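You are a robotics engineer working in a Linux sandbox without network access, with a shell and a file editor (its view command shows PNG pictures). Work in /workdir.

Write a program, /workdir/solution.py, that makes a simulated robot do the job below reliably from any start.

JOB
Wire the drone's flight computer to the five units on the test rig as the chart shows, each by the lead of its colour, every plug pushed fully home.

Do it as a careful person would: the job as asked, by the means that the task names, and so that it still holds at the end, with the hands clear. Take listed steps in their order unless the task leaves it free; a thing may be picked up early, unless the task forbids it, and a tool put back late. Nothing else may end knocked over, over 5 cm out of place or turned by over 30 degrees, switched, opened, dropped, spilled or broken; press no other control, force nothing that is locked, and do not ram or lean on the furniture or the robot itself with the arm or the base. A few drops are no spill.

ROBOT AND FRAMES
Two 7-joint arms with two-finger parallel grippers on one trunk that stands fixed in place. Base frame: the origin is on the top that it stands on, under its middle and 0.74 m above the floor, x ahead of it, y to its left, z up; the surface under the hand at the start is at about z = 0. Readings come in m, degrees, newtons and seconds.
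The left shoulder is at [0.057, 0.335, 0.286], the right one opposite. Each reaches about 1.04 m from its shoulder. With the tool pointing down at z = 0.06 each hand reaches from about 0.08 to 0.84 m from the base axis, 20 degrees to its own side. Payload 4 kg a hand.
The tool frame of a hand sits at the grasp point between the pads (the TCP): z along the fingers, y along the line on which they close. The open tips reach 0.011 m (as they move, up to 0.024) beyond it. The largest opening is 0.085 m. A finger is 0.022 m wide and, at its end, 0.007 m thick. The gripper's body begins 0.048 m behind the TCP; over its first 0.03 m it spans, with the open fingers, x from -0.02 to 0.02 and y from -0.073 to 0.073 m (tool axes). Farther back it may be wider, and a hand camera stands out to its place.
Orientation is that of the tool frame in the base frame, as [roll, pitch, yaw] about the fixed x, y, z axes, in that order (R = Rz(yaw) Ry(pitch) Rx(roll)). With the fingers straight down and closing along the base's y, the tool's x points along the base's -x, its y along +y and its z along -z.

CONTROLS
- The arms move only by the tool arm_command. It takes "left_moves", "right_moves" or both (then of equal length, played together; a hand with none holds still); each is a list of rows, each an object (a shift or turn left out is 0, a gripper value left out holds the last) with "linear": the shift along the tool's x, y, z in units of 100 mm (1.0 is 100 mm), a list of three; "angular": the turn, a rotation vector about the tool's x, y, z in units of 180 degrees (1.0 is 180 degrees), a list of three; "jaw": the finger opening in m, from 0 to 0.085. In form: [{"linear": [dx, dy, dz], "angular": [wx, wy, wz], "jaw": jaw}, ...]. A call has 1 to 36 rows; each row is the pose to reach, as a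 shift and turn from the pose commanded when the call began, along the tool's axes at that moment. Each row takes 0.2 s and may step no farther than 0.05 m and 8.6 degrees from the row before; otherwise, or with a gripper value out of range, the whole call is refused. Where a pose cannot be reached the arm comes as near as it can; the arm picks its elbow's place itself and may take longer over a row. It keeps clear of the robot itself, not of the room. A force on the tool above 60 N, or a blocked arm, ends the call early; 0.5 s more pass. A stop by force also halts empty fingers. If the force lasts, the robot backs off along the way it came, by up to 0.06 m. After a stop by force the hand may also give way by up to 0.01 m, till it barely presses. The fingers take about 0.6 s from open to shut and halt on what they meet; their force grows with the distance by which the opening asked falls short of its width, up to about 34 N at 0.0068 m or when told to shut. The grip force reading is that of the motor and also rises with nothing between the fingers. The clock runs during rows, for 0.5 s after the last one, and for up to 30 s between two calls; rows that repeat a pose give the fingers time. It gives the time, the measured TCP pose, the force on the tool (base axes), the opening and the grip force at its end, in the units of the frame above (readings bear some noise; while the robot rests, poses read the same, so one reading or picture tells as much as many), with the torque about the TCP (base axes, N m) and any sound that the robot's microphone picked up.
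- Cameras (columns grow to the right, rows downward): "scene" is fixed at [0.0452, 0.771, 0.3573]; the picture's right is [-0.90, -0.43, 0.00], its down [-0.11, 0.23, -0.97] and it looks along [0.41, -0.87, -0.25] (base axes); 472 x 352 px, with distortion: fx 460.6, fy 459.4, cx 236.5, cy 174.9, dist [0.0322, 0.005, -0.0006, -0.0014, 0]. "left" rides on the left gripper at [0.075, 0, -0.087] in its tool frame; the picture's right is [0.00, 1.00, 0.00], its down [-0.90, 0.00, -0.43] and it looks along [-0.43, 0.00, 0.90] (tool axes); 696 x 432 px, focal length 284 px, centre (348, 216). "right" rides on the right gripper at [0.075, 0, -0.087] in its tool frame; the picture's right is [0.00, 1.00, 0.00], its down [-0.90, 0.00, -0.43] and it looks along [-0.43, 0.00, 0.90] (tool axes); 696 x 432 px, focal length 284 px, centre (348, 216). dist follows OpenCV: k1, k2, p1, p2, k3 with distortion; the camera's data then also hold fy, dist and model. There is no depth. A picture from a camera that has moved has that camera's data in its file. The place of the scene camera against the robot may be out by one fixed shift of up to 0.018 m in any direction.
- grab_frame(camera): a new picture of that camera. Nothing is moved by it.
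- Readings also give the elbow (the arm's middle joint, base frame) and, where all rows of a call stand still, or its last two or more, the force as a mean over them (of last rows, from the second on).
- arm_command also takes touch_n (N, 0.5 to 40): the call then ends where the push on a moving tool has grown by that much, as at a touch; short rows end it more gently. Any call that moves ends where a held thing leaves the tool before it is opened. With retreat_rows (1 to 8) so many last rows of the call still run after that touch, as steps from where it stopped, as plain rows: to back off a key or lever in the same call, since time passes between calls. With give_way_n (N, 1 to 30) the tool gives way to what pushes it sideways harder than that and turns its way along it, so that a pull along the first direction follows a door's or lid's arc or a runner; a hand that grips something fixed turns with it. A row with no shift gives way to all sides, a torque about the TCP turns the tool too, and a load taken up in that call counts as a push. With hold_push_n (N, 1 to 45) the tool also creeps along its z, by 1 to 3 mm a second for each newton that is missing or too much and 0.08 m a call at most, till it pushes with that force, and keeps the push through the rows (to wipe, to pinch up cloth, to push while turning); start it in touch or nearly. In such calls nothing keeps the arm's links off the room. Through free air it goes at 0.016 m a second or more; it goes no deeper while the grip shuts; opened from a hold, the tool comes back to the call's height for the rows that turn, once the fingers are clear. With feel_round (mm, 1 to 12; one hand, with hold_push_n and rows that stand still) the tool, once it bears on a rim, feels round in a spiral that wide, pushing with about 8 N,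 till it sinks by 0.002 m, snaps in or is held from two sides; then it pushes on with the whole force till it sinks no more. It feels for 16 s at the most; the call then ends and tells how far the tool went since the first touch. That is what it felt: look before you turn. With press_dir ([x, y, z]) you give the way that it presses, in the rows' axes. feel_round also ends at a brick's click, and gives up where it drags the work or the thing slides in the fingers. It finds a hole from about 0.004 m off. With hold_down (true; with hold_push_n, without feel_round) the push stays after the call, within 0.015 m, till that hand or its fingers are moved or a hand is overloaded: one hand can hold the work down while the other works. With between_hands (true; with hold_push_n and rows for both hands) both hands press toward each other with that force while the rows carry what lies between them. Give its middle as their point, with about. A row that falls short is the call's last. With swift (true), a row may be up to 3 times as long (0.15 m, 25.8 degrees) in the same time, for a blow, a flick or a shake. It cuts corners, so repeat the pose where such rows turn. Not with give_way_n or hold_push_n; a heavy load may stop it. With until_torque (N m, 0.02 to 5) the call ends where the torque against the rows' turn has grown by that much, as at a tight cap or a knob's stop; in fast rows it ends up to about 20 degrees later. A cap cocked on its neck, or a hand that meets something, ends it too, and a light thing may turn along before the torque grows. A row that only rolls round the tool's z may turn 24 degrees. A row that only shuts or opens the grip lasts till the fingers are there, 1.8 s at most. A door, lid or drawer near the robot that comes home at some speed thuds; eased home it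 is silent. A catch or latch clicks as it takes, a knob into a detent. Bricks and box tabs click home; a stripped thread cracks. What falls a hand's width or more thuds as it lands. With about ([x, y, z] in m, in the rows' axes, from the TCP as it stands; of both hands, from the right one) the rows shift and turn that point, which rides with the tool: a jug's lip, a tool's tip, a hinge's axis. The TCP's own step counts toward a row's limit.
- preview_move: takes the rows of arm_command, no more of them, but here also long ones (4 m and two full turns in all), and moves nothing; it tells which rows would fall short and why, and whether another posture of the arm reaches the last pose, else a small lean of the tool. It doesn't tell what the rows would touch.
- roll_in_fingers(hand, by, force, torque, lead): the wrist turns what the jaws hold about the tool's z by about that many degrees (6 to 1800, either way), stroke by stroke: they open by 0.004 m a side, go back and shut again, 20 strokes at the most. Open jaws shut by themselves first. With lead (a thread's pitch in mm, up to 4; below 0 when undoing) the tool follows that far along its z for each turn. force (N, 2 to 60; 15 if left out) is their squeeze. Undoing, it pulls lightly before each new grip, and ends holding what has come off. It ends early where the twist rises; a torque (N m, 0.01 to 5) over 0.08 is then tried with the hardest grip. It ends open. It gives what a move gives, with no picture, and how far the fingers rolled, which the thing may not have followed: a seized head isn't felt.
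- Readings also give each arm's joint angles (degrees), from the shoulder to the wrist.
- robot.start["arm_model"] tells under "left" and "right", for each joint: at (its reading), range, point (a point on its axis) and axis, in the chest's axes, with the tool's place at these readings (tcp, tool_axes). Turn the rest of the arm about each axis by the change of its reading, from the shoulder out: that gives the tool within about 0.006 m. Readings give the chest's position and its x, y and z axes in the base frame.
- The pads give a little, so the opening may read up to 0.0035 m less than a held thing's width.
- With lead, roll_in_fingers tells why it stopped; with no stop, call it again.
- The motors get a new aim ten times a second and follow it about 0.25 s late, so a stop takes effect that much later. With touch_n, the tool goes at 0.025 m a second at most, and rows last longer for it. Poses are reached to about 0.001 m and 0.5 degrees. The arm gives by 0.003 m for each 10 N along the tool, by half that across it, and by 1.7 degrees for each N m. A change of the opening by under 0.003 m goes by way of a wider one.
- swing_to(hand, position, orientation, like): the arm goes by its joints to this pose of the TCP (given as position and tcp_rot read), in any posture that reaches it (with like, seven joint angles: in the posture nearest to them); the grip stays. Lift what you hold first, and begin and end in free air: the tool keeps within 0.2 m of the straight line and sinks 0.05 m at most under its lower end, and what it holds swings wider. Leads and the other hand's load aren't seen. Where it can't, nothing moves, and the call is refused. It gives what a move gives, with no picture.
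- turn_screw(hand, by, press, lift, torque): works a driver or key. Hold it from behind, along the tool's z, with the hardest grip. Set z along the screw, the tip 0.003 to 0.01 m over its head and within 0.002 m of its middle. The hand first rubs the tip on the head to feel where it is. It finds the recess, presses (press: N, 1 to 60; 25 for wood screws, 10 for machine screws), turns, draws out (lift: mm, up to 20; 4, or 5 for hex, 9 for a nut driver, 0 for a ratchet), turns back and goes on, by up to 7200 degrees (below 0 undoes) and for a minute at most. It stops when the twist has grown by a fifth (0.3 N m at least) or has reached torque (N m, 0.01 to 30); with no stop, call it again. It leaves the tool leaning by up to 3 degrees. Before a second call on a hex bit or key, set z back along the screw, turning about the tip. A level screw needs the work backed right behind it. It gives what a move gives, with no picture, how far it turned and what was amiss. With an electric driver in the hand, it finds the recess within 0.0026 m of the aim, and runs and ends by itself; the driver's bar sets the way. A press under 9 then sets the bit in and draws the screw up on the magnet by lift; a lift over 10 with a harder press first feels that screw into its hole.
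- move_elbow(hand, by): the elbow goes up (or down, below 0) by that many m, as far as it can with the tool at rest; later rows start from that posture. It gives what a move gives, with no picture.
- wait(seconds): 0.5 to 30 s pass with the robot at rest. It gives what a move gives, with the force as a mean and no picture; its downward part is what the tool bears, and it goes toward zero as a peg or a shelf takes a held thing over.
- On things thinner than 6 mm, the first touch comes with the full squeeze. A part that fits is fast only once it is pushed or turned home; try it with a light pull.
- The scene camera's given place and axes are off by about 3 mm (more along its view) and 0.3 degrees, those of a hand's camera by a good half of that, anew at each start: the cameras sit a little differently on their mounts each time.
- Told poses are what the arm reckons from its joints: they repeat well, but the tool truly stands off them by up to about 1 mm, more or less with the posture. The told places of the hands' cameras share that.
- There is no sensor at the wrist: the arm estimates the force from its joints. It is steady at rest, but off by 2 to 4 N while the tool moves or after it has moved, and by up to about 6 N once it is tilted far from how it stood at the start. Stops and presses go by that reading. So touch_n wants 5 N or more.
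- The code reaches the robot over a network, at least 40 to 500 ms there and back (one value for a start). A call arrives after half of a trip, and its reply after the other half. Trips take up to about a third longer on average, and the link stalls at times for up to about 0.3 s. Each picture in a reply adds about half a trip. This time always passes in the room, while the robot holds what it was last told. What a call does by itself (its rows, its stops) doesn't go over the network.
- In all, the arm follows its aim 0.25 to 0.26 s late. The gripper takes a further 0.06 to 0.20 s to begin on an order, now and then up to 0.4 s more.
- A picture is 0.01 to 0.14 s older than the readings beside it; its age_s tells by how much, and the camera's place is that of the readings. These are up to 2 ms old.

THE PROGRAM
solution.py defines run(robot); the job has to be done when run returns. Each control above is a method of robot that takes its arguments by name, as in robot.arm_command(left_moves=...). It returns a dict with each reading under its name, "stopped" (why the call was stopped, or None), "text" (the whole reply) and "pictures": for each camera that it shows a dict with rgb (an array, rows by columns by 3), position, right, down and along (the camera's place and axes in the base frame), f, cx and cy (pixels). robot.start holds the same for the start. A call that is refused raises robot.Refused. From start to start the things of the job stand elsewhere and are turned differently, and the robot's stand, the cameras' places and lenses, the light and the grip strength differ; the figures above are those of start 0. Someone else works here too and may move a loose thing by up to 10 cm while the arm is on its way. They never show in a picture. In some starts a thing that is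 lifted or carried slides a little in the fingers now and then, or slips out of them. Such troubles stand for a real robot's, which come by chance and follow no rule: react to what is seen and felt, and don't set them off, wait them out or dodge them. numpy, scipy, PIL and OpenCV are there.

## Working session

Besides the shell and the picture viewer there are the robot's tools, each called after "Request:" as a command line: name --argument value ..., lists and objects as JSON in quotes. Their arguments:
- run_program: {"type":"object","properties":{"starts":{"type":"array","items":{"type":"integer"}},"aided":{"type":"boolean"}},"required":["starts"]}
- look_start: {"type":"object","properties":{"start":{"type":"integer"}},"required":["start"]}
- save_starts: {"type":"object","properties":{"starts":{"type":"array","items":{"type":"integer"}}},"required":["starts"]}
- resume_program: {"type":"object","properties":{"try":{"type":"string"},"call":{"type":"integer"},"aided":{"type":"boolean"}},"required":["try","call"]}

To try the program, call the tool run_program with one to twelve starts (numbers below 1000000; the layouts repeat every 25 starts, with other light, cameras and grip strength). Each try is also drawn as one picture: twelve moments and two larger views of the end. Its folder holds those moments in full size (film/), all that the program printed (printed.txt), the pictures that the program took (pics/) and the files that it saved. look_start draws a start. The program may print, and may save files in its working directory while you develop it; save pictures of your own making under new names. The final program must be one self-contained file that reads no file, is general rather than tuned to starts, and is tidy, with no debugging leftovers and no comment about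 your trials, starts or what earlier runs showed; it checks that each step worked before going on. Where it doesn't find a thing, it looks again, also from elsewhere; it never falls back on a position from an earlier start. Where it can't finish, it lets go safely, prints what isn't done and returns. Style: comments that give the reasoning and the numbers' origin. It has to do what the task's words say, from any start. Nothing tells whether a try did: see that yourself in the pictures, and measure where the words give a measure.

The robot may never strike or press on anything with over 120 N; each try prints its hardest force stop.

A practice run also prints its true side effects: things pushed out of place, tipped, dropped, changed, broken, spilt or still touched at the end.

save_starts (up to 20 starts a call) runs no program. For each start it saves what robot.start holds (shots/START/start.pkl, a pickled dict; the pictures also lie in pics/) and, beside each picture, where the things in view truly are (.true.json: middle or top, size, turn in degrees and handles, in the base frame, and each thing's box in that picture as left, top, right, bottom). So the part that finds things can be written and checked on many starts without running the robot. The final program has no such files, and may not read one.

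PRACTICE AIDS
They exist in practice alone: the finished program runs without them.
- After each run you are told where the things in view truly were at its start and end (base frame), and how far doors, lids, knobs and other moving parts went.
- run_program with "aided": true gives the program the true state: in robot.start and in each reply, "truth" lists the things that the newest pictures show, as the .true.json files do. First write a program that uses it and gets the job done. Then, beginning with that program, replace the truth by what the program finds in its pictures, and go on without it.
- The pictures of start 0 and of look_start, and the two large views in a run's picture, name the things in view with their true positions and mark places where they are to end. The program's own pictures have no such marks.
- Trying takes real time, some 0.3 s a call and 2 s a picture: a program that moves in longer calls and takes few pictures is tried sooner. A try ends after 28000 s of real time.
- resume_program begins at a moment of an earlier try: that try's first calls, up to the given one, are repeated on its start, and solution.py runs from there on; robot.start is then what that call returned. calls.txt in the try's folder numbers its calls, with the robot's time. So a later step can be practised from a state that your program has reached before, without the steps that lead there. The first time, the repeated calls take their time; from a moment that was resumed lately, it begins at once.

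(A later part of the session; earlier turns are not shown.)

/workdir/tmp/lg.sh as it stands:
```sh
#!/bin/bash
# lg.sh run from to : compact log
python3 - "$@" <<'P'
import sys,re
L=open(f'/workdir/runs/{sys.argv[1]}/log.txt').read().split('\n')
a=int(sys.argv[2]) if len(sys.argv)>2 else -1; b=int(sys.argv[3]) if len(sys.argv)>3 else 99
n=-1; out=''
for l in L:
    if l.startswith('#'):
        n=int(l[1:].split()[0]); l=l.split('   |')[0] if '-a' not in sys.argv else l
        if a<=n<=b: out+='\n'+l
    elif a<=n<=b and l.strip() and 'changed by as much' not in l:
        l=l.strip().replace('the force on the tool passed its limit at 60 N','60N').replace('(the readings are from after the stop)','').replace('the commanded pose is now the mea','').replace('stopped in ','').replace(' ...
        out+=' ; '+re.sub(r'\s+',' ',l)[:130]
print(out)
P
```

```bash
cd /workdir; ls; cat final.sh; cat build.sh; ls -t | head; ls tries 2>/dev/null | tail -15
```

```text
base.py
build.sh
exp3.py
final.sh
pics
runs
shots
solution.py
src
src_v1
src_v2
src_v3
start0
tmp
#!/bin/bash
cd /workdir/src; cat a_head.py b_see.py c_rig.py d_arm.py e_plan.py f_job.py | grep -vE '^\s*(note|mark)\(' > ../solution.py; cd ..; python3 -c "import solution"
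#!/bin/bash
cd /workdir/src; cat a_head.py b_see.py c_rig.py d_arm.py e_plan.py f_job.py z_dev.py > ../solution.py; python3 -c "import sys; sys.path.insert(0,'..'); import solution"
runs
solution.py
final.sh
src
tmp
src_v3
src_v2
src_v1
build.sh
exp3.py
```

```bash
cd /workdir; cat tmp/sh.sh; wc -l src/*.py
```

```text
#!/bin/bash
# short log: sh.sh run from to
cd /workdir; echo "== $1"; tmp/lg.sh $1 ${2:-0} ${3:-99} | sed -E 's/; (close \[[a-z]|grip|J |socket|press|! c[0-9]+ the (left|right):|push 0 [0-9.]+ True)[^;]*//g; s/\|[0-9]+//g; s/\[0 0 0.005\]//g; s/ t=[0-9]+//; s/ h0.095//g; s/(.\/.)(,\1)+/\1/g' | cut -c1-${W:-200} | tail -n +2
   96 src/a_head.py
  224 src/b_see.py
   70 src/c_rig.py
  176 src/d_arm.py
  395 src/e_plan.py
  402 src/f_job.py
   71 src/z_dev.py
 1434 total
```

```bash
cd /workdir; ls runs | tail -15; for r in $(ls runs | grep ^024); do tmp/sh.sh $r | grep -E "^==|False|draw|one hand|landed|lost"; done
```

```text
022_start20
022_start22
023_start20
024_start200
024_start201
024_start202
024_start203
024_start205
024_start206
024_start209
024_start210
024_start211
024_start212
024_start213
024_start214
== 024_start200
== 024_start201
#12 c189 w(-92,-462,-43E) -> USB 2 r h0.2 + w(-70,-200,35) -> RADIO l h0.2  ; push 0 8.7 False ; push 12 10.9 True 
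== 024_start202
#13 c208 w(-86,-458,-45) -> USB 2 r h0.2 + w(-56,-205,23) -> RADIO l h0.2  ; push 0 11.8 False ; push 12 13.3 True 
== 024_start203
#10 c173 w(-78,-461,-36E) -> USB 2 r h0.2 + w(-69,-202,35) -> RADIO l h0.2  ; push 0 7.2 False ; push 12 8.7 True 
== 024_start205
#9 c152 w(-81,-457,-44E) -> USB 2 r h0.2 + w(-56,-206,21) -> RADIO l h0.2  ; push 0 13 False ; push 12 16.9 True 
== 024_start206
#11 c192 w(-87,-455,-25E) -> USB 2 r h0.2 + w(-90,-379,-26E) -> RADIO l h0.2  ; close [] ; one hand after all
== 024_start209
== 024_start210
== 024_start211
#11 c178 w(-80,-460,-46E) -> USB 2 r h0.2 + w(-55,-205,22) -> RADIO l h0.2  ; push 0 9.5 False ; push 12 11.9 True 
== 024_start212
== 024_start213
#11 c198 w(-92,-464,-42E) -> USB 2 r h0.2 + w(-57,-210,33) -> RADIO l h0.2  ; push 0 9.3 False ; push 12 12.2 True 
== 024_start214
```

```bash
cd /workdir; ./final.sh; sed -n 1,400p solution.py
```

```text
"""Wire the flight computer to the five units on the test rig.

The hand cameras survey the table before every move, so each move also checks the one before.
A plug is picked from above, lined up with its socket by eye and pushed in until it is heard to
snap home; a lead that has far to go travels in both hands. Leads that are hooked into each other
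are parted first, and plugs that a finished cable would fall across are laid aside. In the end
every plug is pressed once more and looked at.

Lengths are in m, angles in degrees. Unless said otherwise, places are in the rig's frame: the
origin lies on the table under the middle of the computer's front, x points into the rig, y runs
along it to the left and z is up. Loose things therefore have x < 0.
"""
import re
from collections import Counter, namedtuple
from itertools import combinations

import cv2
import numpy as np
from scipy.spatial import cKDTree
from scipy.spatial.transform import Rotation

# The chart's five rows, as (computer's port, unit), in the order of work: the short hauls first,
# and on the computer from the outer ports inward, so that no cable crosses in front of an empty port.
CHART = {
    'red': ('DC IN', 'POWER'),
    'yellow': ('LAN', 'LIDAR'),
    'blue': ('USB 1', 'CAMERA'),
    'white': ('USB 2', 'RADIO'),
    'green': ('USB-C', 'PILOT'),
}

# The rig is one rigid piece. Its sockets' places and the sizes below were measured in close
# pictures; where the rig stands is found anew each time.
SOCKET_Y = {'CAMERA': 0.29, 'RADIO': 0.16, 'USB 1': 0.068, 'USB 2': 0.034, 'USB-C': 0.0,
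            'LAN': -0.034, 'DC IN': -0.068, 'PILOT': -0.165, 'LIDAR': -0.26, 'POWER': -0.355}
SOCKET_Z = 0.036
RIG_Y = (-0.425, 0.36)      # the ends of the mounting plate, whose front edge is flush with the units
PLATE_TOP = 0.011
PILOT_BOX = (0.067, 0.06)   # depth and height of the orange unit

# width and height of the coloured body; tip: from its middle to the end of the metal nose;
# depth: how far the nose goes in; mouth: width and height of the socket's dark opening
Shape = namedtuple('Shape', 'width height tip depth mouth')
SHAPE = {
    'blue': Shape(0.017, 0.010, 0.025, 0.009, (0.013, 0.0055)),
    'white': Shape(0.017, 0.010, 0.025, 0.009, (0.013, 0.0055)),
    'green': Shape(0.014, 0.009, 0.021, 0.007, (0.0095, 0.0035)),
    'yellow': Shape(0.015, 0.013, 0.027, 0.0125, (0.013, 0.010)),
    'red': Shape(0.012, 0.012, 0.025, 0.009, (0.006, 0.006)),
}
BODY = 0.028                # length of every plug's body
CABLE = 0.004               # a cable's thickness

# xy: middle of the body; yaw: where the nose points; on_edge: it lies on a narrow side
Plug = namedtuple('Plug', 'colour xy yaw score on_edge', defaults=(1.0, False))
SURE = 0.55                 # a plug that lies free matches its outline with a score above this, a knot of cable below


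def ramp(value, low, high):
    """0 at low, 1 at high, linear in between."""
    return np.clip((value - low) / (high - low), 0, 1)


def wrap(angle):
    return (angle + 180) % 360 - 180


def heading(yaw):
    return np.array([np.cos(np.radians(yaw)), np.sin(np.radians(yaw))])


def grid(*axes):
    """Every combination of the values on the axes, along the last dimension."""
    return np.stack(np.meshgrid(*axes, indexing='ij'), -1)


def footprint(xy, yaw, along, across):
    """A patch of places about each pose on the table, as an array (poses, places, 2)."""
    patch = grid(along, across).reshape(-1, 2)
    ahead = heading(np.atleast_1d(yaw)).T[:, None]
    return np.atleast_2d(xy)[:, None] + patch[:, :1] * ahead + patch[:, 1:] * ahead[..., ::-1] * [-1, 1]


class Frame:
    """A frame on the table, given by its origin and yaw in the base frame."""

    def __init__(self, x=0.0, y=0.0, yaw=0.0):
        self.origin = np.array([x, y, 0.0])
        self.axes = Rotation.from_euler('z', yaw, degrees=True).as_matrix()

    def from_base(self, point):
        return (np.asarray(point) - self.origin) @ self.axes

    def to_base(self, point):
        return self.origin + np.asarray(point) @ self.axes.T


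# ---------------------------------------------------------------------------------- seeing

class Picture:
    """A hand camera's picture, with the camera's place in the given frame."""

    def __init__(self, data, frame):
        self.rgb = data['rgb']
        self.place = frame.from_base(data['position'])
        self.axes = np.array([data['right'], data['down'], data['along']]) @ frame.axes
        self.focal = data['f']
        self.centre = np.array([data['cx'], data['cy']]) - 0.5      # pixel indices count from 0.5

    def pixel(self, points):
        seen = (points - self.place) @ self.axes.T
        return self.centre + self.focal * seen[..., :2] / np.maximum(seen[..., 2:], 1e-3)

    def on_level(self, pixels, z):
        rays = (pixels - self.centre) / self.focal @ self.axes[:2] + self.axes[2]
        return self.place + rays * (z - self.place[2]) / rays[..., 2:]

    def log_colour(self, points):
        """Log RGB at a 2-D array of points. Differences of logs don't depend on light or colour cast."""
        uv = self.pixel(points).astype(np.float32)
        rgb = cv2.remap(self.rgb.astype(np.float32), uv[..., 0], uv[..., 1], cv2.INTER_LINEAR)
        return np.log(rgb + 4)

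    def shows(self, points):
        """Whether points lie in the part of the picture that the hand's own fingers leave free."""
        uv = self.pixel(points)
        return (uv >= 0).all(-1) & (uv[..., 0] < self.rgb.shape[1] - 1) & (uv[..., 1] < 234)


class TableMap:
    """The table in front of the rig seen from above, as one layer of 0..1 for each lead's colour."""

    CELL = 0.001
    LEVEL = 0.005       # half a plug's height

    def __init__(self, picture, low, high, seated=()):
        self.picture, self.low = picture, np.array(low)
        points = grid(np.arange(low[0], high[0], self.CELL), np.arange(low[1], high[1], self.CELL),
                      [self.LEVEL])[:, :, 0]
        on_rig = (points[..., 0] > -0.002) & (points[..., 1] > RIG_Y[0]) & (points[..., 1] < RIG_Y[1])
        self.seen = picture.shows(points) & ~on_rig
        colour = picture.log_colour(points)
        self.layers = self._classify(colour - self._bare_table(colour))
        self.loose = np.ones(self.seen.shape, np.float32)       # 0 where a seated plug hides the table
        for socket in seated:
            corners = self._on_map(grid([0.0, -0.034], SOCKET_Y[socket] + np.array([-0.01, 0.01]), [0.03, 0.043]))
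            self._blank(self.loose, corners.reshape(-1, 2))

    def _on_map(self, points):
        """Where raised points appear on the map."""
        return self.picture.on_level(self.picture.pixel(points), self.LEVEL)[..., :2]

    def _bare_table(self, colour):
        """The table's own colour at each cell: a median over 60 mm, which follows glare and shadows."""
        usual = np.median(colour[self.seen], 0) if self.seen.any() else colour[0, 0]
        tint = colour - usual
        plain = self.seen & (np.ptp(tint, axis=-1) < 0.3)
        coarse = np.where(plain[..., None], colour, usual)[::4, ::4]
        coarse = cv2.medianBlur((coarse * 45).astype(np.uint8), 15)     # 45: log 259 fits a byte
        return cv2.resize((coarse.astype(np.float32) + 0.5) / 45, colour.shape[1::-1])

    def _classify(self, against_table):
        # Log ratios (R/G, B/G) of the leads against the table: red (0.9, 0.1), yellow (0.07, -1.0),
        # green (-0.8, -0.3), blue (-0.45, 0.7), white (-0.07, 0.16) and lighter. The ramps sit at
        # about a third of those, where a blurred edge or a sheen still passes.
        red, green, blue = np.moveaxis(against_table, -1, 0)
        a, b = red - green, blue - green
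        layers = {
            'red': ramp(a, 0.15, 0.45) * ramp(a + 0.7 * b, -0.1, 0.05),
            'yellow': ramp(-b, 0.15, 0.5) * ramp(np.abs(a - 0.07), 0.35, 0.25),
            'green': ramp(-a, 0.15, 0.45) * ramp(b, 0.1, -0.05),
            'blue': ramp(b, 0.25, 0.5),
            'white': ramp(b - a, 0.06, 0.15) * ramp(b - a, 0.5, 0.35) * ramp(b, 0.0, 0.05) * ramp(green, -0.08, 0.08),
        }
        return {name: (layer * self.seen).astype(np.float32) for name, layer in layers.items()}

    def others(self, colour):
        """One layer of all leads but this colour's."""
        return np.max([layer for name, layer in self.layers.items() if name != colour], 0)

    def clutter(self, plug, cells):
        """One layer of all that stays behind when the plug is lifted, widened by so many cells."""
        own = self.layers[plug.colour].copy()
        corners = footprint(plug.xy, plug.yaw, [-0.2, 0.035], [-0.018, 0.018])[0]
        self._blank(own, corners)
        return cv2.dilate(np.maximum(own, self.others(plug.colour)), np.ones((cells, cells)))

    def _blank(self, layer, corners):
        cells = ((corners - self.low) / self.CELL).astype(np.int32)
        cv2.fillConvexPoly(layer, cv2.convexHull(cells[:, ::-1].copy()), 0)

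    def at(self, layer, xy):
        """A layer's values at a 2-D array of places; 0 off the map."""
        cell = ((xy - self.low) / self.CELL).astype(np.float32)
        return cv2.remap(layer, cell[..., 1], cell[..., 0], cv2.INTER_LINEAR)

    def plugs(self, colour):
        """All plugs of a colour, the best first. A body is three cables thick, so it survives a blur."""
        layer = self.layers[colour] * self.loose
        thick = cv2.blur(layer, (9, 9))
        found = []
        for _ in range(12):
            _, most, _, (j, i) = cv2.minMaxLoc(thick)
            if most < 0.7:
                break
            near = self.low + np.array([i, j]) * self.CELL
            plug = self._fit(layer, colour, near, False)
            if plug.score < 0.85 and SHAPE[colour].width - SHAPE[colour].height > 0.003:
                plug = max(plug, self._fit(layer, colour, near, True), key=lambda p: p.score)
            cv2.circle(thick, (j, i), 8, 0, -1)
            if plug.score > 0.3:
                found.append(plug)
                for along in (-0.008, 0, 0.008):
                    i, j = ((plug.xy + along * heading(plug.yaw) - self.low) / self.CELL).astype(int)
                    cv2.circle(thick, (int(j), int(i)), 8, 0, -1)
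        return distinct(found)

    def _fit(self, layer, colour, near, on_edge):
        """The pose of the plug's outline that matches the layer best, searched from coarse to fine."""
        shape = SHAPE[colour]
        if on_edge:
            shape = shape._replace(width=shape.height, height=shape.width)
        best = np.array([*near, 0.0])
        for steps in ((np.arange(-12, 13, 3), np.arange(-180, 180, 15)),
                      (np.arange(-3, 4, 1), np.arange(-12, 13, 4)),
                      (np.arange(-1, 1.1, 0.5), np.arange(-4, 5, 1))):
            poses = best + grid(steps[0] / 1000, steps[0] / 1000, steps[1]).reshape(-1, 3)
            scores = self._match(layer, shape, poses)
            best = poses[np.argmax(scores)]
        return Plug(colour, best[:2], wrap(best[2]), float(scores.max()) - 0.08 * on_edge, on_edge)

    def _match(self, layer, shape, poses):
        """1 where the colour fills the body and the boot and ends at the outline, about 0 for no match."""
        half, end = shape.width / 2, BODY / 2
        # Each row: place along and across the plug, the outline's outward normal there, weight.
        rows = []
        for side in (-1, 1):
            for gap in (0.0015, 0.003):
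                for inside in (-1, 1):
                    out = -inside * gap
                    rows += [(x, side * (half + out), 0, side, inside) for x in np.linspace(-0.011, 0.011, 5)]
                    rows += [(end + out, side * y, 1, 0, inside) for y in (0.3 * half, 0.75 * half)]
                    rows += [(-end - out, side * max(0.8 * half, 0.0055), -1, 0, 2 * inside)]
            rows += [(-end - x, side * 0.007, 0, 0, -1) for x in (0.006, 0.010, 0.014)]     # beside the boot
            rows += [(shape.tip + 0.004, side * 0.001, 0, 0, -2)]                           # beyond the nose
        rows += [(-end - x, 0, 0, 0, 2) for x in (0.003, 0.006, 0.009, 0.012, 0.016)]       # boot and cable
        rows = np.array(rows)

        ahead = heading(poses[:, 2]).T[:, None]
        across = ahead[..., ::-1] * [-1, 1]
        places = poses[:, None, :2] + rows[:, :1] * ahead + rows[:, 1:2] * across
        normals = rows[:, 2:3] * ahead + rows[:, 3:4] * across
        # Seen aslant, the outline is the body's top edge on the far side and its foot on the near side.
        eye = self.picture.place
        slant = (poses[0, :2] - eye[:2]) / (eye[2] - self.LEVEL)
        level = shape.height * (0.5 + 0.4 * np.sign(normals @ slant))
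        places += (level - self.LEVEL)[..., None] * slant
        weights = rows[:, 4]
        return self.at(layer, places) @ weights / weights[weights > 0].sum()

    def covers(self, plug):
        """How many square mm of the plug's body and boot another lead lies on."""
        half = SHAPE[plug.colour].width / 2
        body = footprint(plug.xy, plug.yaw, np.arange(-0.014, 0.012, self.CELL), np.arange(-half, half, self.CELL))
        boot = footprint(plug.xy, plug.yaw, np.arange(-0.036, -0.014, self.CELL), np.arange(-0.002, 0.0021, self.CELL))
        return int((self.at(self.others(plug.colour), np.hstack([body, boot])) > 0.5).sum())

    def stretches(self, colour):
        """Where a lead's cable runs straight with room for a finger on either side, as rows of x, y, yaw."""
        own, others = self.layers[colour], self.others(colour)
        cells = np.argwhere(cv2.blur(own, (3, 3))[::2, ::2] > 0.7)[:1500] * 2
        if not len(cells):
            return np.zeros((0, 3))
        yaws = np.arange(-90, 90, 10)
        xy, yaw = np.repeat(self.low + cells * self.CELL, len(yaws), 0), np.tile(yaws, len(cells))
        along, across = np.arange(-0.013, 0.0131, 0.002), np.arange(0.006, 0.0151, 0.002)
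        line = self.at(own, footprint(xy, yaw, along, [0])).min(1)
        beside = self.at(np.maximum(own, others), footprint(xy, yaw, along, np.r_[-across, across])).max(1)
        over = self.at(others, footprint(xy, yaw, along, [-0.003, 0, 0.003])).max(1)
        return np.c_[xy, yaw][(line > 0.4) & (beside < 0.45) & (over < 0.45)]

    def crossings(self):
        """Where one lead lies on another, as (x, upper, lower): the upper's colour fills a gap in the lower's."""
        found = []
        for lower, layer in self.layers.items():
            count, labels, stats, _ = cv2.connectedComponentsWithStats((layer > 0.6).astype(np.uint8))
            pieces = [np.argwhere(labels == k) for k in range(1, count) if stats[k, cv2.CC_STAT_AREA] >= 20]
            for one, two in combinations(pieces, 2):
                distance, nearest = cKDTree(one).query(two)
                if distance.min() > 25:     # what a cable hides of one that it crosses at 10 degrees
                    continue
                closest = distance < distance.min() + 1
                start, end = one[nearest[closest], None], two[closest, None]
                gap = self.low + self.CELL * (start + np.array([[0.35], [0.5], [0.65]]) * (end - start))
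                found += [(gap[..., 0].mean(), upper, lower) for upper, cover in self.layers.items()
                          if self.at(cover, gap).mean() > 0.42 and upper != lower]
        return found

    def holds(self, socket, colour):
        """Whether a plug of the colour sits in the socket; None if the place is off the map or under another lead."""
        top = grid(np.linspace(-0.026, -0.016, 6), [-0.003, 0, 0.003], [SHAPE[colour].height / 2])
        places = self._on_map(top + [0, SOCKET_Y[socket], SOCKET_Z])
        seen, own, others = (self.at(layer, places[:, :, 0]).mean()
                             for layer in (self.seen.astype(np.float32), self.layers[colour], self.others(colour)))
        if own > 0.4:
            return True
        return None if seen < 0.98 or others > 0.3 else False


def distinct(plugs):
    """Of sightings that overlap keep the best; two real plugs are at least a body's width apart."""
    kept = []
    for plug in sorted(plugs, key=lambda p: -p.score):
        def overlaps(other):
            offset = plug.xy - other.xy
            return abs(offset @ heading(other.yaw)) < 0.02 and abs(offset @ heading(other.yaw + 90)) < 0.008
        if not any(other.colour == plug.colour and overlaps(other) for other in kept):
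            kept.append(plug)
    return kept


def spot_rig(data):
    """The rig's rough frame from its one orange unit, or None if that isn't in full view."""
    picture = Picture(data, Frame())
    hsv = cv2.cvtColor(picture.rgb, cv2.COLOR_RGB2HSV)
    orange = cv2.morphologyEx(cv2.inRange(hsv, (6, 151, 91), (15, 255, 255)), cv2.MORPH_OPEN, np.ones((5, 5)))
    count, labels, stats, _ = cv2.connectedComponentsWithStats(orange)
    if count < 2:
        return None
    pixels = np.argwhere(labels == 1 + np.argmax(stats[1:, cv2.CC_STAT_AREA]))[:, ::-1]
    top = picture.on_level(pixels, PILOT_BOX[1])
    (front, right), (back, left) = np.percentile(top[:, :2], [1, 99], axis=0)
    if not (0.055 < back - front < 0.12 and 0.042 < left - right < 0.10):
        return None
    return Frame(back - PILOT_BOX[0], (left + right) / 2 - SOCKET_Y['PILOT'])


def square_up(rough, data):
    """Fit the frame to the plate's long front edge, where the table's beige turns to grey metal."""
    picture = Picture(data, rough)
    pivot = SOCKET_Y['PILOT']
    xs, ys = np.arange(-0.02, 0.02, 0.0005), np.arange(RIG_Y[0] + 0.02, 0.2, 0.004)
    yaws = np.arange(-10, 10.01, 0.1)
    table = np.median(picture.log_colour(grid(xs - 0.05, ys, [0.0])[:, :, 0]), (0, 1))
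    edge = []
    for yaw in yaws:
        points = grid(xs, ys, [PLATE_TOP])[:, :, 0]
        points[..., 0] -= np.tan(np.radians(yaw)) * (points[..., 1] - pivot)
        colour = picture.log_colour(points)
        tint = np.ptp(colour - table, axis=-1)
        edge.append(np.gradient(ramp(tint, 0.05, 0.2), axis=0).sum(1))
    edge = cv2.GaussianBlur(np.array(edge), (0, 0), 2)
    k, i = np.unravel_index(np.argmax(edge), edge.shape)
    origin = rough.to_base([xs[i], pivot, 0])[:2] - pivot * heading(yaws[k] + 90)
    return Frame(*origin, yaws[k])


def socket_offset(picture, colour, grip):
    """How far the socket lies to the left of the plug held before it, or None if it doesn't show.

    Both are read from one picture, so the camera's mounting error cancels.
    """
    step = 0.0002
    # The pads and the plug between them are mirror images about the plug's axis.
    ys = np.arange(-0.02, 0.02, step)
    points = grid(np.arange(-0.016, 0.004, 0.0005), ys, [SHAPE[colour].height / 2])[:, :, 0] + grip
    edges = np.abs(np.gradient(cv2.GaussianBlur(picture.log_colour(points), (0, 0), 2), axis=1)).sum(-1)
    edges = np.sqrt(edges) - np.sqrt(edges).mean()
    shifts = np.arange(-20, 21)
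    mirror = [(edges[:, 20 + s:len(ys) - 20 + s] * edges[:, 20 + s:len(ys) - 20 + s][:, ::-1]).sum() for s in shifts]
    plug_y = grip[1] + ys.mean() + step * shifts[np.argmax(mirror)]

    # The socket's mouth mirrors the black gripper: look for a dark patch in a lighter frame.
    ys, zs = plug_y + np.arange(-0.016, 0.016, step), SOCKET_Z + np.arange(-0.012, 0.012, step)
    light = picture.log_colour(grid([0.0], ys, zs)[0]).max(-1)
    w, h = np.round(np.array(SHAPE[colour].mouth) / step / 2).astype(int)
    rim = 8

    def patch(wide, high, dy=0, dz=0):
        return np.roll(cv2.blur(light, (high, wide)), (-dy, -dz), (0, 1))
    inside = patch(2 * w - 1, 2 * h - 1)
    sides = [patch(rim - 1, 2 * h - 1, s * (w + rim // 2), 0) for s in (-1, 1)]
    sides += [patch(2 * w - 1, rim - 1, 0, s * (h + rim // 2)) for s in (-1, 1)]
    contrast = 0.5 * np.mean(sides, 0) + 0.5 * np.min(sides, 0) - inside
    contrast[np.abs(ys - plug_y) > 0.007] = 0
    contrast[:, np.abs(zs - SOCKET_Z) > 0.0065] = 0
    j, k = np.unravel_index(np.argmax(contrast), contrast.shape)
    return ys[j] - plug_y if contrast[j, k] > 0.3 else None



# ---------------------------------------------------------------------------------- moving

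FINGERS_DOWN = np.diag([-1.0, 1.0, -1.0])
WRIST = 0.31                # from the TCP to the wrist's middle, by the arm's model
REACH = (0.262, 0.715)      # shoulder to wrist: the elbow's range gives 0.243 to 0.735
CAMERA = (0.075, 0, -0.087)  # the hand's camera, in the tool's axes
TIP = 0.024                 # the shut fingertips lie this far beyond the TCP
```

```bash
cd /workdir; sed -n 390,870p solution.py
```

```text
# ---------------------------------------------------------------------------------- moving

FINGERS_DOWN = np.diag([-1.0, 1.0, -1.0])
WRIST = 0.31                # from the TCP to the wrist's middle, by the arm's model
REACH = (0.262, 0.715)      # shoulder to wrist: the elbow's range gives 0.243 to 0.735
CAMERA = (0.075, 0, -0.087)  # the hand's camera, in the tool's axes
TIP = 0.024                 # the shut fingertips lie this far beyond the TCP


class Blocked(Exception):
    """An arm was stopped where it should have moved freely."""


def pose_of(x=0.0, y=0.0, z=0.0, yaw=0.0, lean=0.0, roll=0.0):
    """A pose of the TCP, or a change of one.

    At yaw 0 the fingers close along y and the camera rides behind them. With a lean above 0 they
    point ahead as well as down, and with a roll above 0 to the left.
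    """
    return np.array([x, y, z, yaw, lean, roll], float)


def tool_axes(pose):
    yaw, lean, roll = pose[3:]
    return Rotation.from_euler('yxz', [-lean, roll, yaw], degrees=True).as_matrix() @ FINGERS_DOWN


class Arm:
    def __init__(self, body, side):
        self.body, self.side = body, side
        self.sign = 1 if side == 'left' else -1
        self.shoulder = np.array([0.057, 0.335 * self.sign, 0.286])
        self.read(body.robot.start)
        self.aim = self.measured    # commanded position and axes in the base frame; rows count from it
        self.shut = False

    def read(self, reply):
        self.measured = (np.array(reply[self.side + '_position']),
                         Rotation.from_euler('xyz', reply[self.side + '_tcp_rot'], degrees=True).as_matrix())
        self.opening = reply[self.side + '_gripper_width']
        self.joints = reply[self.side + '_joint angles']
        self.force = np.array(reply[self.side + '_contact_force'])

    def _as_pose(self, position, axes):
        frame = self.body.frame
        lean, roll, yaw = Rotation.from_matrix(frame.axes.T @ axes @ FINGERS_DOWN).as_euler('yxz', degrees=True)
        return pose_of(*frame.from_base(position), yaw, -lean, roll)

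    @property
    def pose(self):
        return self._as_pose(*self.measured)

    @property
    def aimed(self):
        return self._as_pose(*self.aim)

    def in_base(self, pose):
        frame = self.body.frame
        return frame.to_base(pose[:3]), frame.axes @ tool_axes(pose)

    def reaches(self, pose, spare=0.0):
        position, axes = self.in_base(pose)
        wrist = position - WRIST * axes[:, 2] - self.shoulder
        # With the elbow out, the last joint meets its stop once the hand is turned inward by about
        # 30 degrees from the arm's own direction. Outward there is plenty of room.
        inward = self.sign * (np.degrees(np.arctan2(wrist[1], wrist[0])) - pose[3])
        # The robot keeps the TCP 0.13 and the hand's camera 0.09 from the column that carries its shoulder.
        # Twice that from the other column leaves the wrist room to rise past the other arm.
        room = min(np.linalg.norm((position - self.shoulder)[:2]) - 0.14,
                   np.linalg.norm((position + axes @ CAMERA - self.shoulder)[:2]) - 0.10,
                   np.linalg.norm((position - self.body.other(self).shoulder)[:2]) - 0.28)
        return (REACH[0] + spare / 2 < np.linalg.norm(wrist) < REACH[1] - spare and room > spare / 2
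                and inward < 27 and abs(pose[3]) < 172)

    def row(self, pose, jaw):
        position, axes = self.in_base(pose)
        row = {'linear': (10 * (position - self.aim[0]) @ self.aim[1]).tolist(),
               'angular': (Rotation.from_matrix(self.aim[1].T @ axes).as_rotvec() / np.pi).tolist()}
        return row if jaw is None else {**row, 'jaw': float(jaw)}

    def move(self, *poses, jaw=None, **options):
        return self.body.move({self: poses}, None if jaw is None else {self: jaw}, **options)

    def corrected(self, pose):
        """The aim that should bring the hand to a pose nearby, given what it now misses its aim by."""
        return self.aimed + pose - self.pose

    def grip(self, jaw):
        self.move(self.aimed, jaw=jaw)

    @property
    def loaded(self):
        """Whether the fingers are shut on anything, be it only a cable."""
        return self.shut and self.opening > CABLE / 2

    def snapshot(self):
        return self.body.robot.grab_frame(camera=self.side)['pictures'][self.side]

    def picture(self):
        return Picture(self.snapshot(), self.body.frame)


class Body:
    """Both arms, and what the robot has reported since the log was last cleared."""

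    def __init__(self, robot):
        self.robot, self.frame, self.log = robot, Frame(), ''
        self.arms = self.left, self.right = Arm(self, 'left'), Arm(self, 'right')

    def other(self, arm):
        return self.right if arm is self.left else self.left

    def _take(self, reply):
        self.log += reply['text']
        for arm in self.arms:
            arm.read(reply)
            # After a stop, or a pose out of reach, the robot counts from where the hand really is.
            if f'{arm.side} hand' in (reply['stopped'] or '') or f'{arm.side} hand out of reach' in reply['text']:
                arm.aim = arm.measured

    def move(self, ways, jaws=None, step=0.045, resumptions=6, **options):
        """Take the arms through their poses, leg by leg in step with each other.

        The options are those of arm_command that end a call at a touch. False if the way's end wasn't reached.
        """
        jaws = jaws or {}
        for arm, jaw in jaws.items():
            arm.shut = jaw == 0
        legs = max(map(len, ways.values()))
        stations = np.array([[arm.aimed, *way] + [way[-1]] * (legs - len(way)) for arm, way in ways.items()])
        rows = []
        for leg in range(legs):
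            change = stations[:, leg + 1] - stations[:, leg]
            # A row may go 0.05 m and 8.6 degrees at most.
            count = int(np.ceil(max(1, np.linalg.norm(change[:, :3], axis=1).max() / step,
                                    np.linalg.norm(change[:, 3:], axis=1).max() / 7)))
            rows += [stations[:, leg] + change * (k + 1) / count for k in range(count)]
        for first in range(0, len(rows), 36):
            moves = {}
            for arm, poses in zip(ways, np.swapaxes(rows[first:first + 36], 0, 1)):
                moves[arm.side + '_moves'] = [arm.row(pose, jaws.get(arm)) for pose in poses]
                arm.aim = arm.in_base(poses[-1])
            reply = self.robot.arm_command(**moves, **options)
            self._take(reply)
            # A call also ends at a row that is out of reach, and where a held thing slips out.
            ended = re.search(r'row (\d+).*(left the tool|short by)', reply['text'])
            if not reply['stopped'] and not ended:
                continue
            for arm in ways:
                arm.aim = arm.measured
            if options:
                return False
            if not ended or not resumptions:
                raise Blocked(reply['stopped'] or 'an arm cannot follow its way')
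            # The rest of the way is still gone, since the other hand may carry something.
            rest = rows[min(first + int(ended[1]), len(rows) - (ended[2] == 'left the tool')):]
            return bool(rest) and self.move(dict(zip(ways, np.swapaxes(rest, 0, 1))), jaws, step, resumptions - 1)
        return True

    def straighten(self, arm, pose):
        """Swing back to the usual elbow-out posture, which the reach rule assumes, if the arm has left it."""
        _, lift, roll, _, _, _, last = arm.joints
        if lift > 12 and -115 < roll < -30 and last > 0:
            return
        position, axes = arm.in_base(pose)
        try:
            reply = self.robot.swing_to(hand=arm.side, position=position.tolist(),
                                        orientation=Rotation.from_matrix(axes).as_euler('xyz', degrees=True).tolist(),
                                        like=[-40, 35, -65, 95, 30, 75, 140])
        except self.robot.Refused:
            return
        self._take(reply)
        arm.aim = arm.measured


# ---------------------------------------------------------------------------------- planning

LEG = 0.21          # from a plug's middle to the bend halfway along its cable
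SLACK = 0.24        # a lead's plugs can lie this far apart before its springy cable drags them together
APART = 0.21        # between two hands that hold one lead: a gripper with its camera is 0.095 in radius
STAND_OFF = 0.010   # gap between nose and socket at the last look; the rig's place is known to 0.003
HOVER = 0.075       # the hand looks at a plug from this far up its axis, where the fingers don't hide it
PULL = 0.05         # this far a plug that can't be gripped is drawn along: its own length
PATIENCE = 6        # how often a lead is laid down between two successes before that is given up
BACK = 0.005        # pads 0.022 wide on a body 0.028 long: gripped this far back they stay clear of the rig

# turn: the tool's yaw against the plug's (the shutting pads square up to 20 degrees; 180 is from the
# front); back: how far behind the body's middle the pads' middle lies
Grasp = namedtuple('Grasp', 'arm turn lean back', defaults=(0, 0, BACK))
# A plug goes to a socket, or else to a spot (a Plug) on the table, and is carried at that height.
Move = namedtuple('Move', 'plug grasp socket spot height cost', defaults=(0,))


def reverse(grasp):
    return 180 if abs(grasp.turn) > 90 else 0


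def by_cable(grasp):
    return grasp.back > BODY


def thickness(plug, grasp):
    return CABLE if by_cable(grasp) else SHAPE[plug.colour].width


def opening(plug, grasp, play=0.005):
    """The jaw that clears what is to be gripped, lying askew as it may, with some play on either side."""
    skew = np.radians(abs(wrap(2 * grasp.turn)) / 2)
    return thickness(plug, grasp) + BODY * np.sin(skew) + 2 * play


def grasp_pose(plug, grasp, gap=0.0015):
    """The pose at which the pads flank the plug and their lowest corner is gap above the table."""
    yaw, lean = wrap(plug.yaw + grasp.turn), np.radians(grasp.lean)
    xy = plug.xy - grasp.back * heading(plug.yaw) - 0.021 * np.sin(lean) * heading(yaw)
    return pose_of(*xy, gap + TIP * np.cos(lean) + 0.011 * abs(np.sin(lean)), yaw, grasp.lean)


def hover_pose(pose):
    return pose - pose_of(*HOVER * tool_axes(pose)[:, 2])


def socket_pose(socket, ahead, below, lean=0):
    """The pose that holds the nose's tip, which lies ahead of the TCP and below it, just before the socket."""
    pose = pose_of(-STAND_OFF, SOCKET_Y[socket], SOCKET_Z, 0, lean)
    return pose - pose_of(*tool_axes(pose) @ [-ahead, 0, below])


def socket_xy(socket):
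    """Where the middle of a seated plug's body is."""
    return np.array([-0.016, SOCKET_Y[socket]])


def has_room(pose, jaw, seated):
    """Whether the gripper can come down to a pose without meeting the rig or a seated plug."""
    # The fingers' outline as (half width, outer half span, place along the tool): pad, linkage, knuckle.
    pad = jaw / 2
    outline = np.array([(0.011, pad + 0.007, TIP), (0.011, pad + 0.013, -0.013), (0.0135, pad + 0.032, -0.024),
                        (0.0135, pad + 0.039, -0.041), (0.0135, 0.067, -0.068), (0.0195, pad + 0.012, -0.018)])
    points = (outline[:, None] * grid([-1, 1], [-1, -0.6, 0.6, 1], [1]).reshape(-1, 3)).reshape(-1, 3)
    camera = grid([0.055, 0.095], [-0.025, 0.025], [-0.065]).reshape(-1, 3)
    x, y, z = (pose[:3] + np.vstack([points, camera]) @ tool_axes(pose).T).T
    # The boxes are up to 0.065 high; the dome, the camera bar and the aerial stand a little back on them.
    beside = (y > RIG_Y[0]) & (y < RIG_Y[1])
    hits = beside & (((x > -0.003) & (z < 0.069)) | ((x > 0.003) & (z < 0.097)) | ((x > 0.04) & (z < 0.14)))
    for socket in seated:
        hits |= (x > -0.044) & (np.abs(y - SOCKET_Y[socket]) < 0.011) & (z < 0.046)
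    return not hits.any()


def under_loop(colour, xy, margin):
    """Whether places lie where a lead's finished loop will come down, which is 0.18 deep at most."""
    low, high = sorted(SOCKET_Y[socket] for socket in CHART[colour])
    side = margin + 0.02 * (xy[..., 0] > -0.06)     # close to the rig the fingers need room beside a seated plug
    return (xy[..., 1] > low - side) & (xy[..., 1] < high + side) & (xy[..., 0] > -0.18 - margin)


def resting_yaw(xy, other):
    """The yaw at which the cable doesn't turn a plug: slack, it is a U 0.055 wide that opens into a V."""
    apart = xy[..., 1] - other[1]
    return np.sign(apart) * np.degrees(np.arcsin(np.clip((np.abs(apart) - 0.055) / (2 * LEG), 0, 1)))


class Planner:
    """Chooses what to do next from one survey."""

    def __init__(self, arms, maps, plugs, seated, one_handed, laid):
        self.arms, self.maps, self.plugs, self.seated = arms, maps, plugs, seated
        self.one_handed, self.laid = one_handed, laid
        self.crossings = self.tangles()

    def loose(self, colour):
        """A lead's loose plugs from left to right, as the arms and its empty sockets are listed too."""
        return sorted((plug for plug in self.plugs if plug.colour == colour), key=lambda plug: -plug.xy[1])

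    def empty(self, colour):
        return sorted((socket for socket in CHART[colour] if socket not in self.seated), key=lambda s: -SOCKET_Y[s])

    def partner(self, plug):
        """The lead's other plug if that is loose too."""
        return next((other for other in self.loose(plug.colour) if other is not plug), None)

    def replace(self, xy, plug):
        """Take note that the plug of this colour that was seen at xy is now the given one."""
        self.plugs = [other for other in self.plugs
                      if other.colour != plug.colour or np.linalg.norm(other.xy - xy) > 0.012] + [plug]

    def ends(self, colour, score=0.0):
        """Where a lead's plugs are: the seated ones, and the loose ones that are seen with that score."""
        return ([socket_xy(socket) for socket in CHART[colour] if socket in self.seated]
                + [plug.xy for plug in self.loose(colour) if plug.score > score])

    def middle(self, colour):
        """The y midway between a lead's ends."""
        return np.mean(self.ends(colour), 0)[1]

    def far_end(self, plug):
        """Where the lead's other end is; if that isn't seen, the plug's own place."""
        return next((xy for xy in self.ends(plug.colour) if xy is not plug.xy), plug.xy)

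    def tangles(self):
        """(upper, lower) wherever unfinished leads cross, from the rig toward the robot."""
        seen = [table.crossings() for table in self.maps]
        crossings = [(upper, lower) for _, upper, lower in sorted(sum(seen, []), reverse=True)
                     if self.loose(upper) and self.loose(lower)]
        # A bend that merely laps over a neighbour, in and out again, slides off when that is lifted.
        counts = [Counter((upper, lower) for _, upper, lower in found) for found in seen]
        laps = {pair for count in counts for pair in count if count[pair] == 2}
        return [pair for pair in crossings if pair not in laps or pair[::-1] in crossings]

    def in_the_way(self, plug, xy):
        """Other leads' loose plugs that the cable would sweep or come to lie on if the plug went to xy."""
        # A cable leaves its plug straight back and has turned away after 0.15 at most. Plugs between the
        # path and the rig count too, since their cables cross it, and so do those right beside the goal.
        corners = np.float32([plug.xy, plug.xy - 0.15 * heading(plug.yaw), [0, plug.xy[1]],
                              xy - [0.12, 0], [0, xy[1] - 0.02], [0, xy[1] + 0.02]])
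        hull = cv2.convexHull(corners)
        return [other for other in self.plugs if other.colour != plug.colour
                and cv2.pointPolygonTest(hull, tuple(map(float, other.xy)), True) > -0.028]

    def upsets_partner(self, plug, xy):
        """Passing over the loose other end twists the cable a full turn, which can roll that plug over."""
        partner = self.partner(plug)
        if partner is None:
            return False
        before, after = plug.xy[1] - partner.xy[1], xy[1] - partner.xy[1]
        return before * after < 0 or abs(after) < 0.03

    def is_safe(self, colour, xy, margin=0.03):
        """Whether places are clear of the loops that will be laid before this colour's turn."""
        safe = np.ones(np.shape(xy)[:-1], bool)
        for earlier in list(CHART)[:list(CHART).index(colour)]:
            if self.empty(earlier):
                safe &= ~under_loop(earlier, xy, margin)
        return safe

    def grasps(self, plug, arms, plain=False, backs=(BACK, BACK + 0.004), spare=0.006):
        """The grasps within reach and clear of the rig, simplest first. A plain one can go on to a socket.

        The reach to spare covers the error of a survey; a close look needs none.
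        """
        turns = (0, -10, 10, -20, 20) if plain else (0, -10, 10, -20, 20, 180, 160, -160)
        leans = (0,) if plain else (0, -12, 12, -24, 24)
        options = [Grasp(arm, turn, lean, back) for arm in arms for turn in turns for lean in leans for back in backs]
        options.sort(key=lambda g: abs(wrap(2 * g.turn)) / 2 + reverse(g) / 4 + abs(g.lean) + 1000 * g.back
                     + 10 * abs(g.arm.body.frame.from_base(g.arm.shoulder)[1] - plug.xy[1]))
        return [grasp for grasp in options if self.fits(plug, grasp, spare)]

    def fits(self, plug, grasp, spare=0.0):
        pose = grasp_pose(plug, grasp)
        return (grasp.arm.reaches(pose, spare) and grasp.arm.reaches(hover_pose(pose), spare)
                and has_room(pose, opening(plug, grasp), self.seated))

    def serving(self, socket):
        """The arms that reach a socket."""
        return [arm for arm in self.arms if arm.reaches(pose_of(-0.01, SOCKET_Y[socket], 0.07), 0.03)]

    def height(self, plug, xy):
        """Carry low, unless the cable has to be lifted over loose plugs."""
        return 0.2 if self.in_the_way(plug, xy) else 0.095

    def to_socket(self, plug, socket):
        """One hand takes the plug to the socket, or first to a spot where it lies better."""
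        xy = socket_xy(socket)
        grasps = self.grasps(plug, self.serving(socket), plain=True)
        if not grasps:
            return self.to_spot(plug, self.serving(socket))
        return [Move(plug, grasps[0], socket, None, self.height(plug, xy))]

    def with_both_hands(self, colour):
        """Each hand takes the plug on its side, and the whole lead travels through the air."""
        moves = []
        for arm, plug, socket in zip(self.arms, self.loose(colour), self.empty(colour)):
            grasps = self.grasps(plug, [arm], plain=True)
            if not grasps:
                return self.to_spot(plug, [arm])
            moves.append(Move(plug, grasps[0], socket, None, 0.2))

        # The first plug is held off to its hand's side while the second is picked: best toward free table.
        def cost(move):
            xy = np.array([move.plug.xy[0], self.far_end(move.plug)[1] + move.grasp.arm.sign * APART])
            return len(self.in_the_way(move.plug, xy)) - abs(xy[1])
        return sorted(moves, key=cost)

    def to_spot(self, plug, takers, cost_of=None, grasps=None):
        """The cheapest move to a clear spot from which one of the takers can go on with a plain grasp.

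        Costs count as metres of way: a mere nuisance is worth a detour of 0.15 to 0.4, a hindrance 2.
        """
        xs, ys = np.arange(-0.23, -0.045, 0.015), np.arange(-0.54, 0.5, 0.007)     # the strip that the arms reach
        poses = grid(xs, ys, np.arange(-40, 41, 20)).reshape(-1, 3)
        xy, other = poses[:, :2], self.far_end(plug)
        if cost_of:
            costs = cost_of(xy)
        else:
            costs = 0.5 * np.linalg.norm(xy - plug.xy, axis=1) + 2 * ~self.is_safe(plug.colour, xy)
        costs += 0.002 * np.abs(poses[:, 2] - resting_yaw(xy, other))
        costs += 3 * np.maximum(np.linalg.norm(xy - other, axis=1) - SLACK, 0)
        poses, costs = poses[costs < 3], costs[costs < 3]
        if not len(poses):
            return None
        costs += self.untidiness(plug, poses)
        grasps = grasps or self.grasps(plug, self.arms)
        best, best_cost = None, 5.0
        for k in np.argsort(costs):
            if costs[k] >= best_cost or not grasps:
                break
            spot = Plug(plug.colour, poses[k, :2], poses[k, 2])
            # Let go, a plug may creep 0.02, and should still be within reach then.
            if not any(self.fits(spot, Grasp(arm), 0.02) for arm in takers):
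                continue
            cost = costs[k] + 0.15 * len(self.in_the_way(plug, spot.xy)) + 0.4 * self.upsets_partner(plug, spot.xy)
            for grasp in grasps if cost < best_cost else []:
                swing = wrap(spot.yaw + reverse(grasp)) - wrap(plug.yaw + grasp.turn)
                if abs(swing) < 180 and self.fits(spot, grasp._replace(turn=reverse(grasp))):
                    best, best_cost = Move(plug, grasp, None, spot, self.height(plug, spot.xy), cost), cost
                    break
        return best and [best]

    def untidiness(self, plug, poses):
        """What it costs that cables or plugs lie where the plug, the fingers or its tail would come down."""
        layers = [table.clutter(plug, 5) for table in self.maps]

        def covered(along, across):
            places = footprint(poses[:, :2], poses[:, 2], along, across)
            clutter = np.max([table.at(layer, places) for table, layer in zip(self.maps, layers)], 0)
            seen = np.max([table.at(table.seen.astype(np.float32), places) for table in self.maps], 0)
            return (clutter > 0.45).sum(1), seen.min(1) > 0.5

        beside, seen = covered(np.arange(-0.036, 0.037, 0.004), np.arange(-0.028, 0.029, 0.004))
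        # A cable under the first 0.08 of the tail props it up, and the plug then lies nose down.
        behind, _ = covered(np.arange(-0.09, -0.036, 0.004), np.arange(-0.012, 0.013, 0.004))
        cost = 0.4 * ramp(beside, 0, 8) + 0.005 * beside + 0.15 * ramp(behind, 0, 8) + ~seen
        for other in self.plugs:
            if other is not plug:
                cost += 2 * ramp(np.linalg.norm(poses[:, :2] - other.xy, axis=1), 0.048, 0.036)
        return cost

    def aside(self, colour):
        """A move that gets a lead out of the way of those before it. The lead keeps its U shape."""
        options = []
        for plug in self.loose(colour):
            partner = self.partner(plug)
            follows = partner is not None and not self.is_safe(colour, partner.xy)
            side = partner and np.sign(partner.xy[1] - plug.xy[1])
            # A plug that lies safely moves only to make room for the other one, a U's width beside it.
            crowds = follows and not self.is_safe(colour, plug.xy + [0, 0.052 * side], 0.04)
            if self.is_safe(colour, plug.xy) and not crowds:
                continue

            def cost_of(xy):
                allowed = self.is_safe(colour, xy, 0.04) & (xy[:, 0] > -0.15) & (np.abs(xy[:, 1] - plug.xy[1]) > 0.015)
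                cost = np.abs(xy[:, 1] - plug.xy[1]) + np.abs(xy[:, 0] + 0.08)
                if partner is not None:
                    allowed &= side * (partner.xy[1] - xy[:, 1]) > 0.04
                    # Side by side: one plug pushed back takes the other along.
                    cost += 2 * np.maximum(np.abs(xy[:, 0] - partner.xy[0]) - 0.3 * np.abs(xy[:, 1] - partner.xy[1]), 0)
                    if follows:
                        allowed &= self.is_safe(colour, xy + [0, 0.062 * side], 0.04)
                return np.where(allowed, cost + 0.2 * follows, np.inf)
            options += self.to_spot(plug, self.arms, cost_of) or []
        return [min(options, key=lambda move: move.cost)] if options else None

    def pairs(self, colour):
        """(plug, socket) for a lead, the least disturbing first."""
        def cost(pair):
            plug, socket = pair
            xy = socket_xy(socket)
            crossed = plug is not self.loose(colour)[0 if socket == self.empty(colour)[0] else -1]
            return (0.3 * len(self.blockers(plug, xy)) + self.upsets_partner(plug, xy) + 0.2 * crossed
                    + 0.5 * abs(xy[1] - plug.xy[1]))
        return sorted(((plug, socket) for plug in self.loose(colour) for socket in self.empty(colour)), key=cost)

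    def blockers(self, plug, xy):
        """The plugs in the way that have to leave their places in any case."""
        return [other for other in self.in_the_way(plug, xy) if not self.is_safe(other.colour, other.xy)]

    def clear_away(self, plugs):
        """The first move that can be found to get one of these plugs' leads aside."""
```

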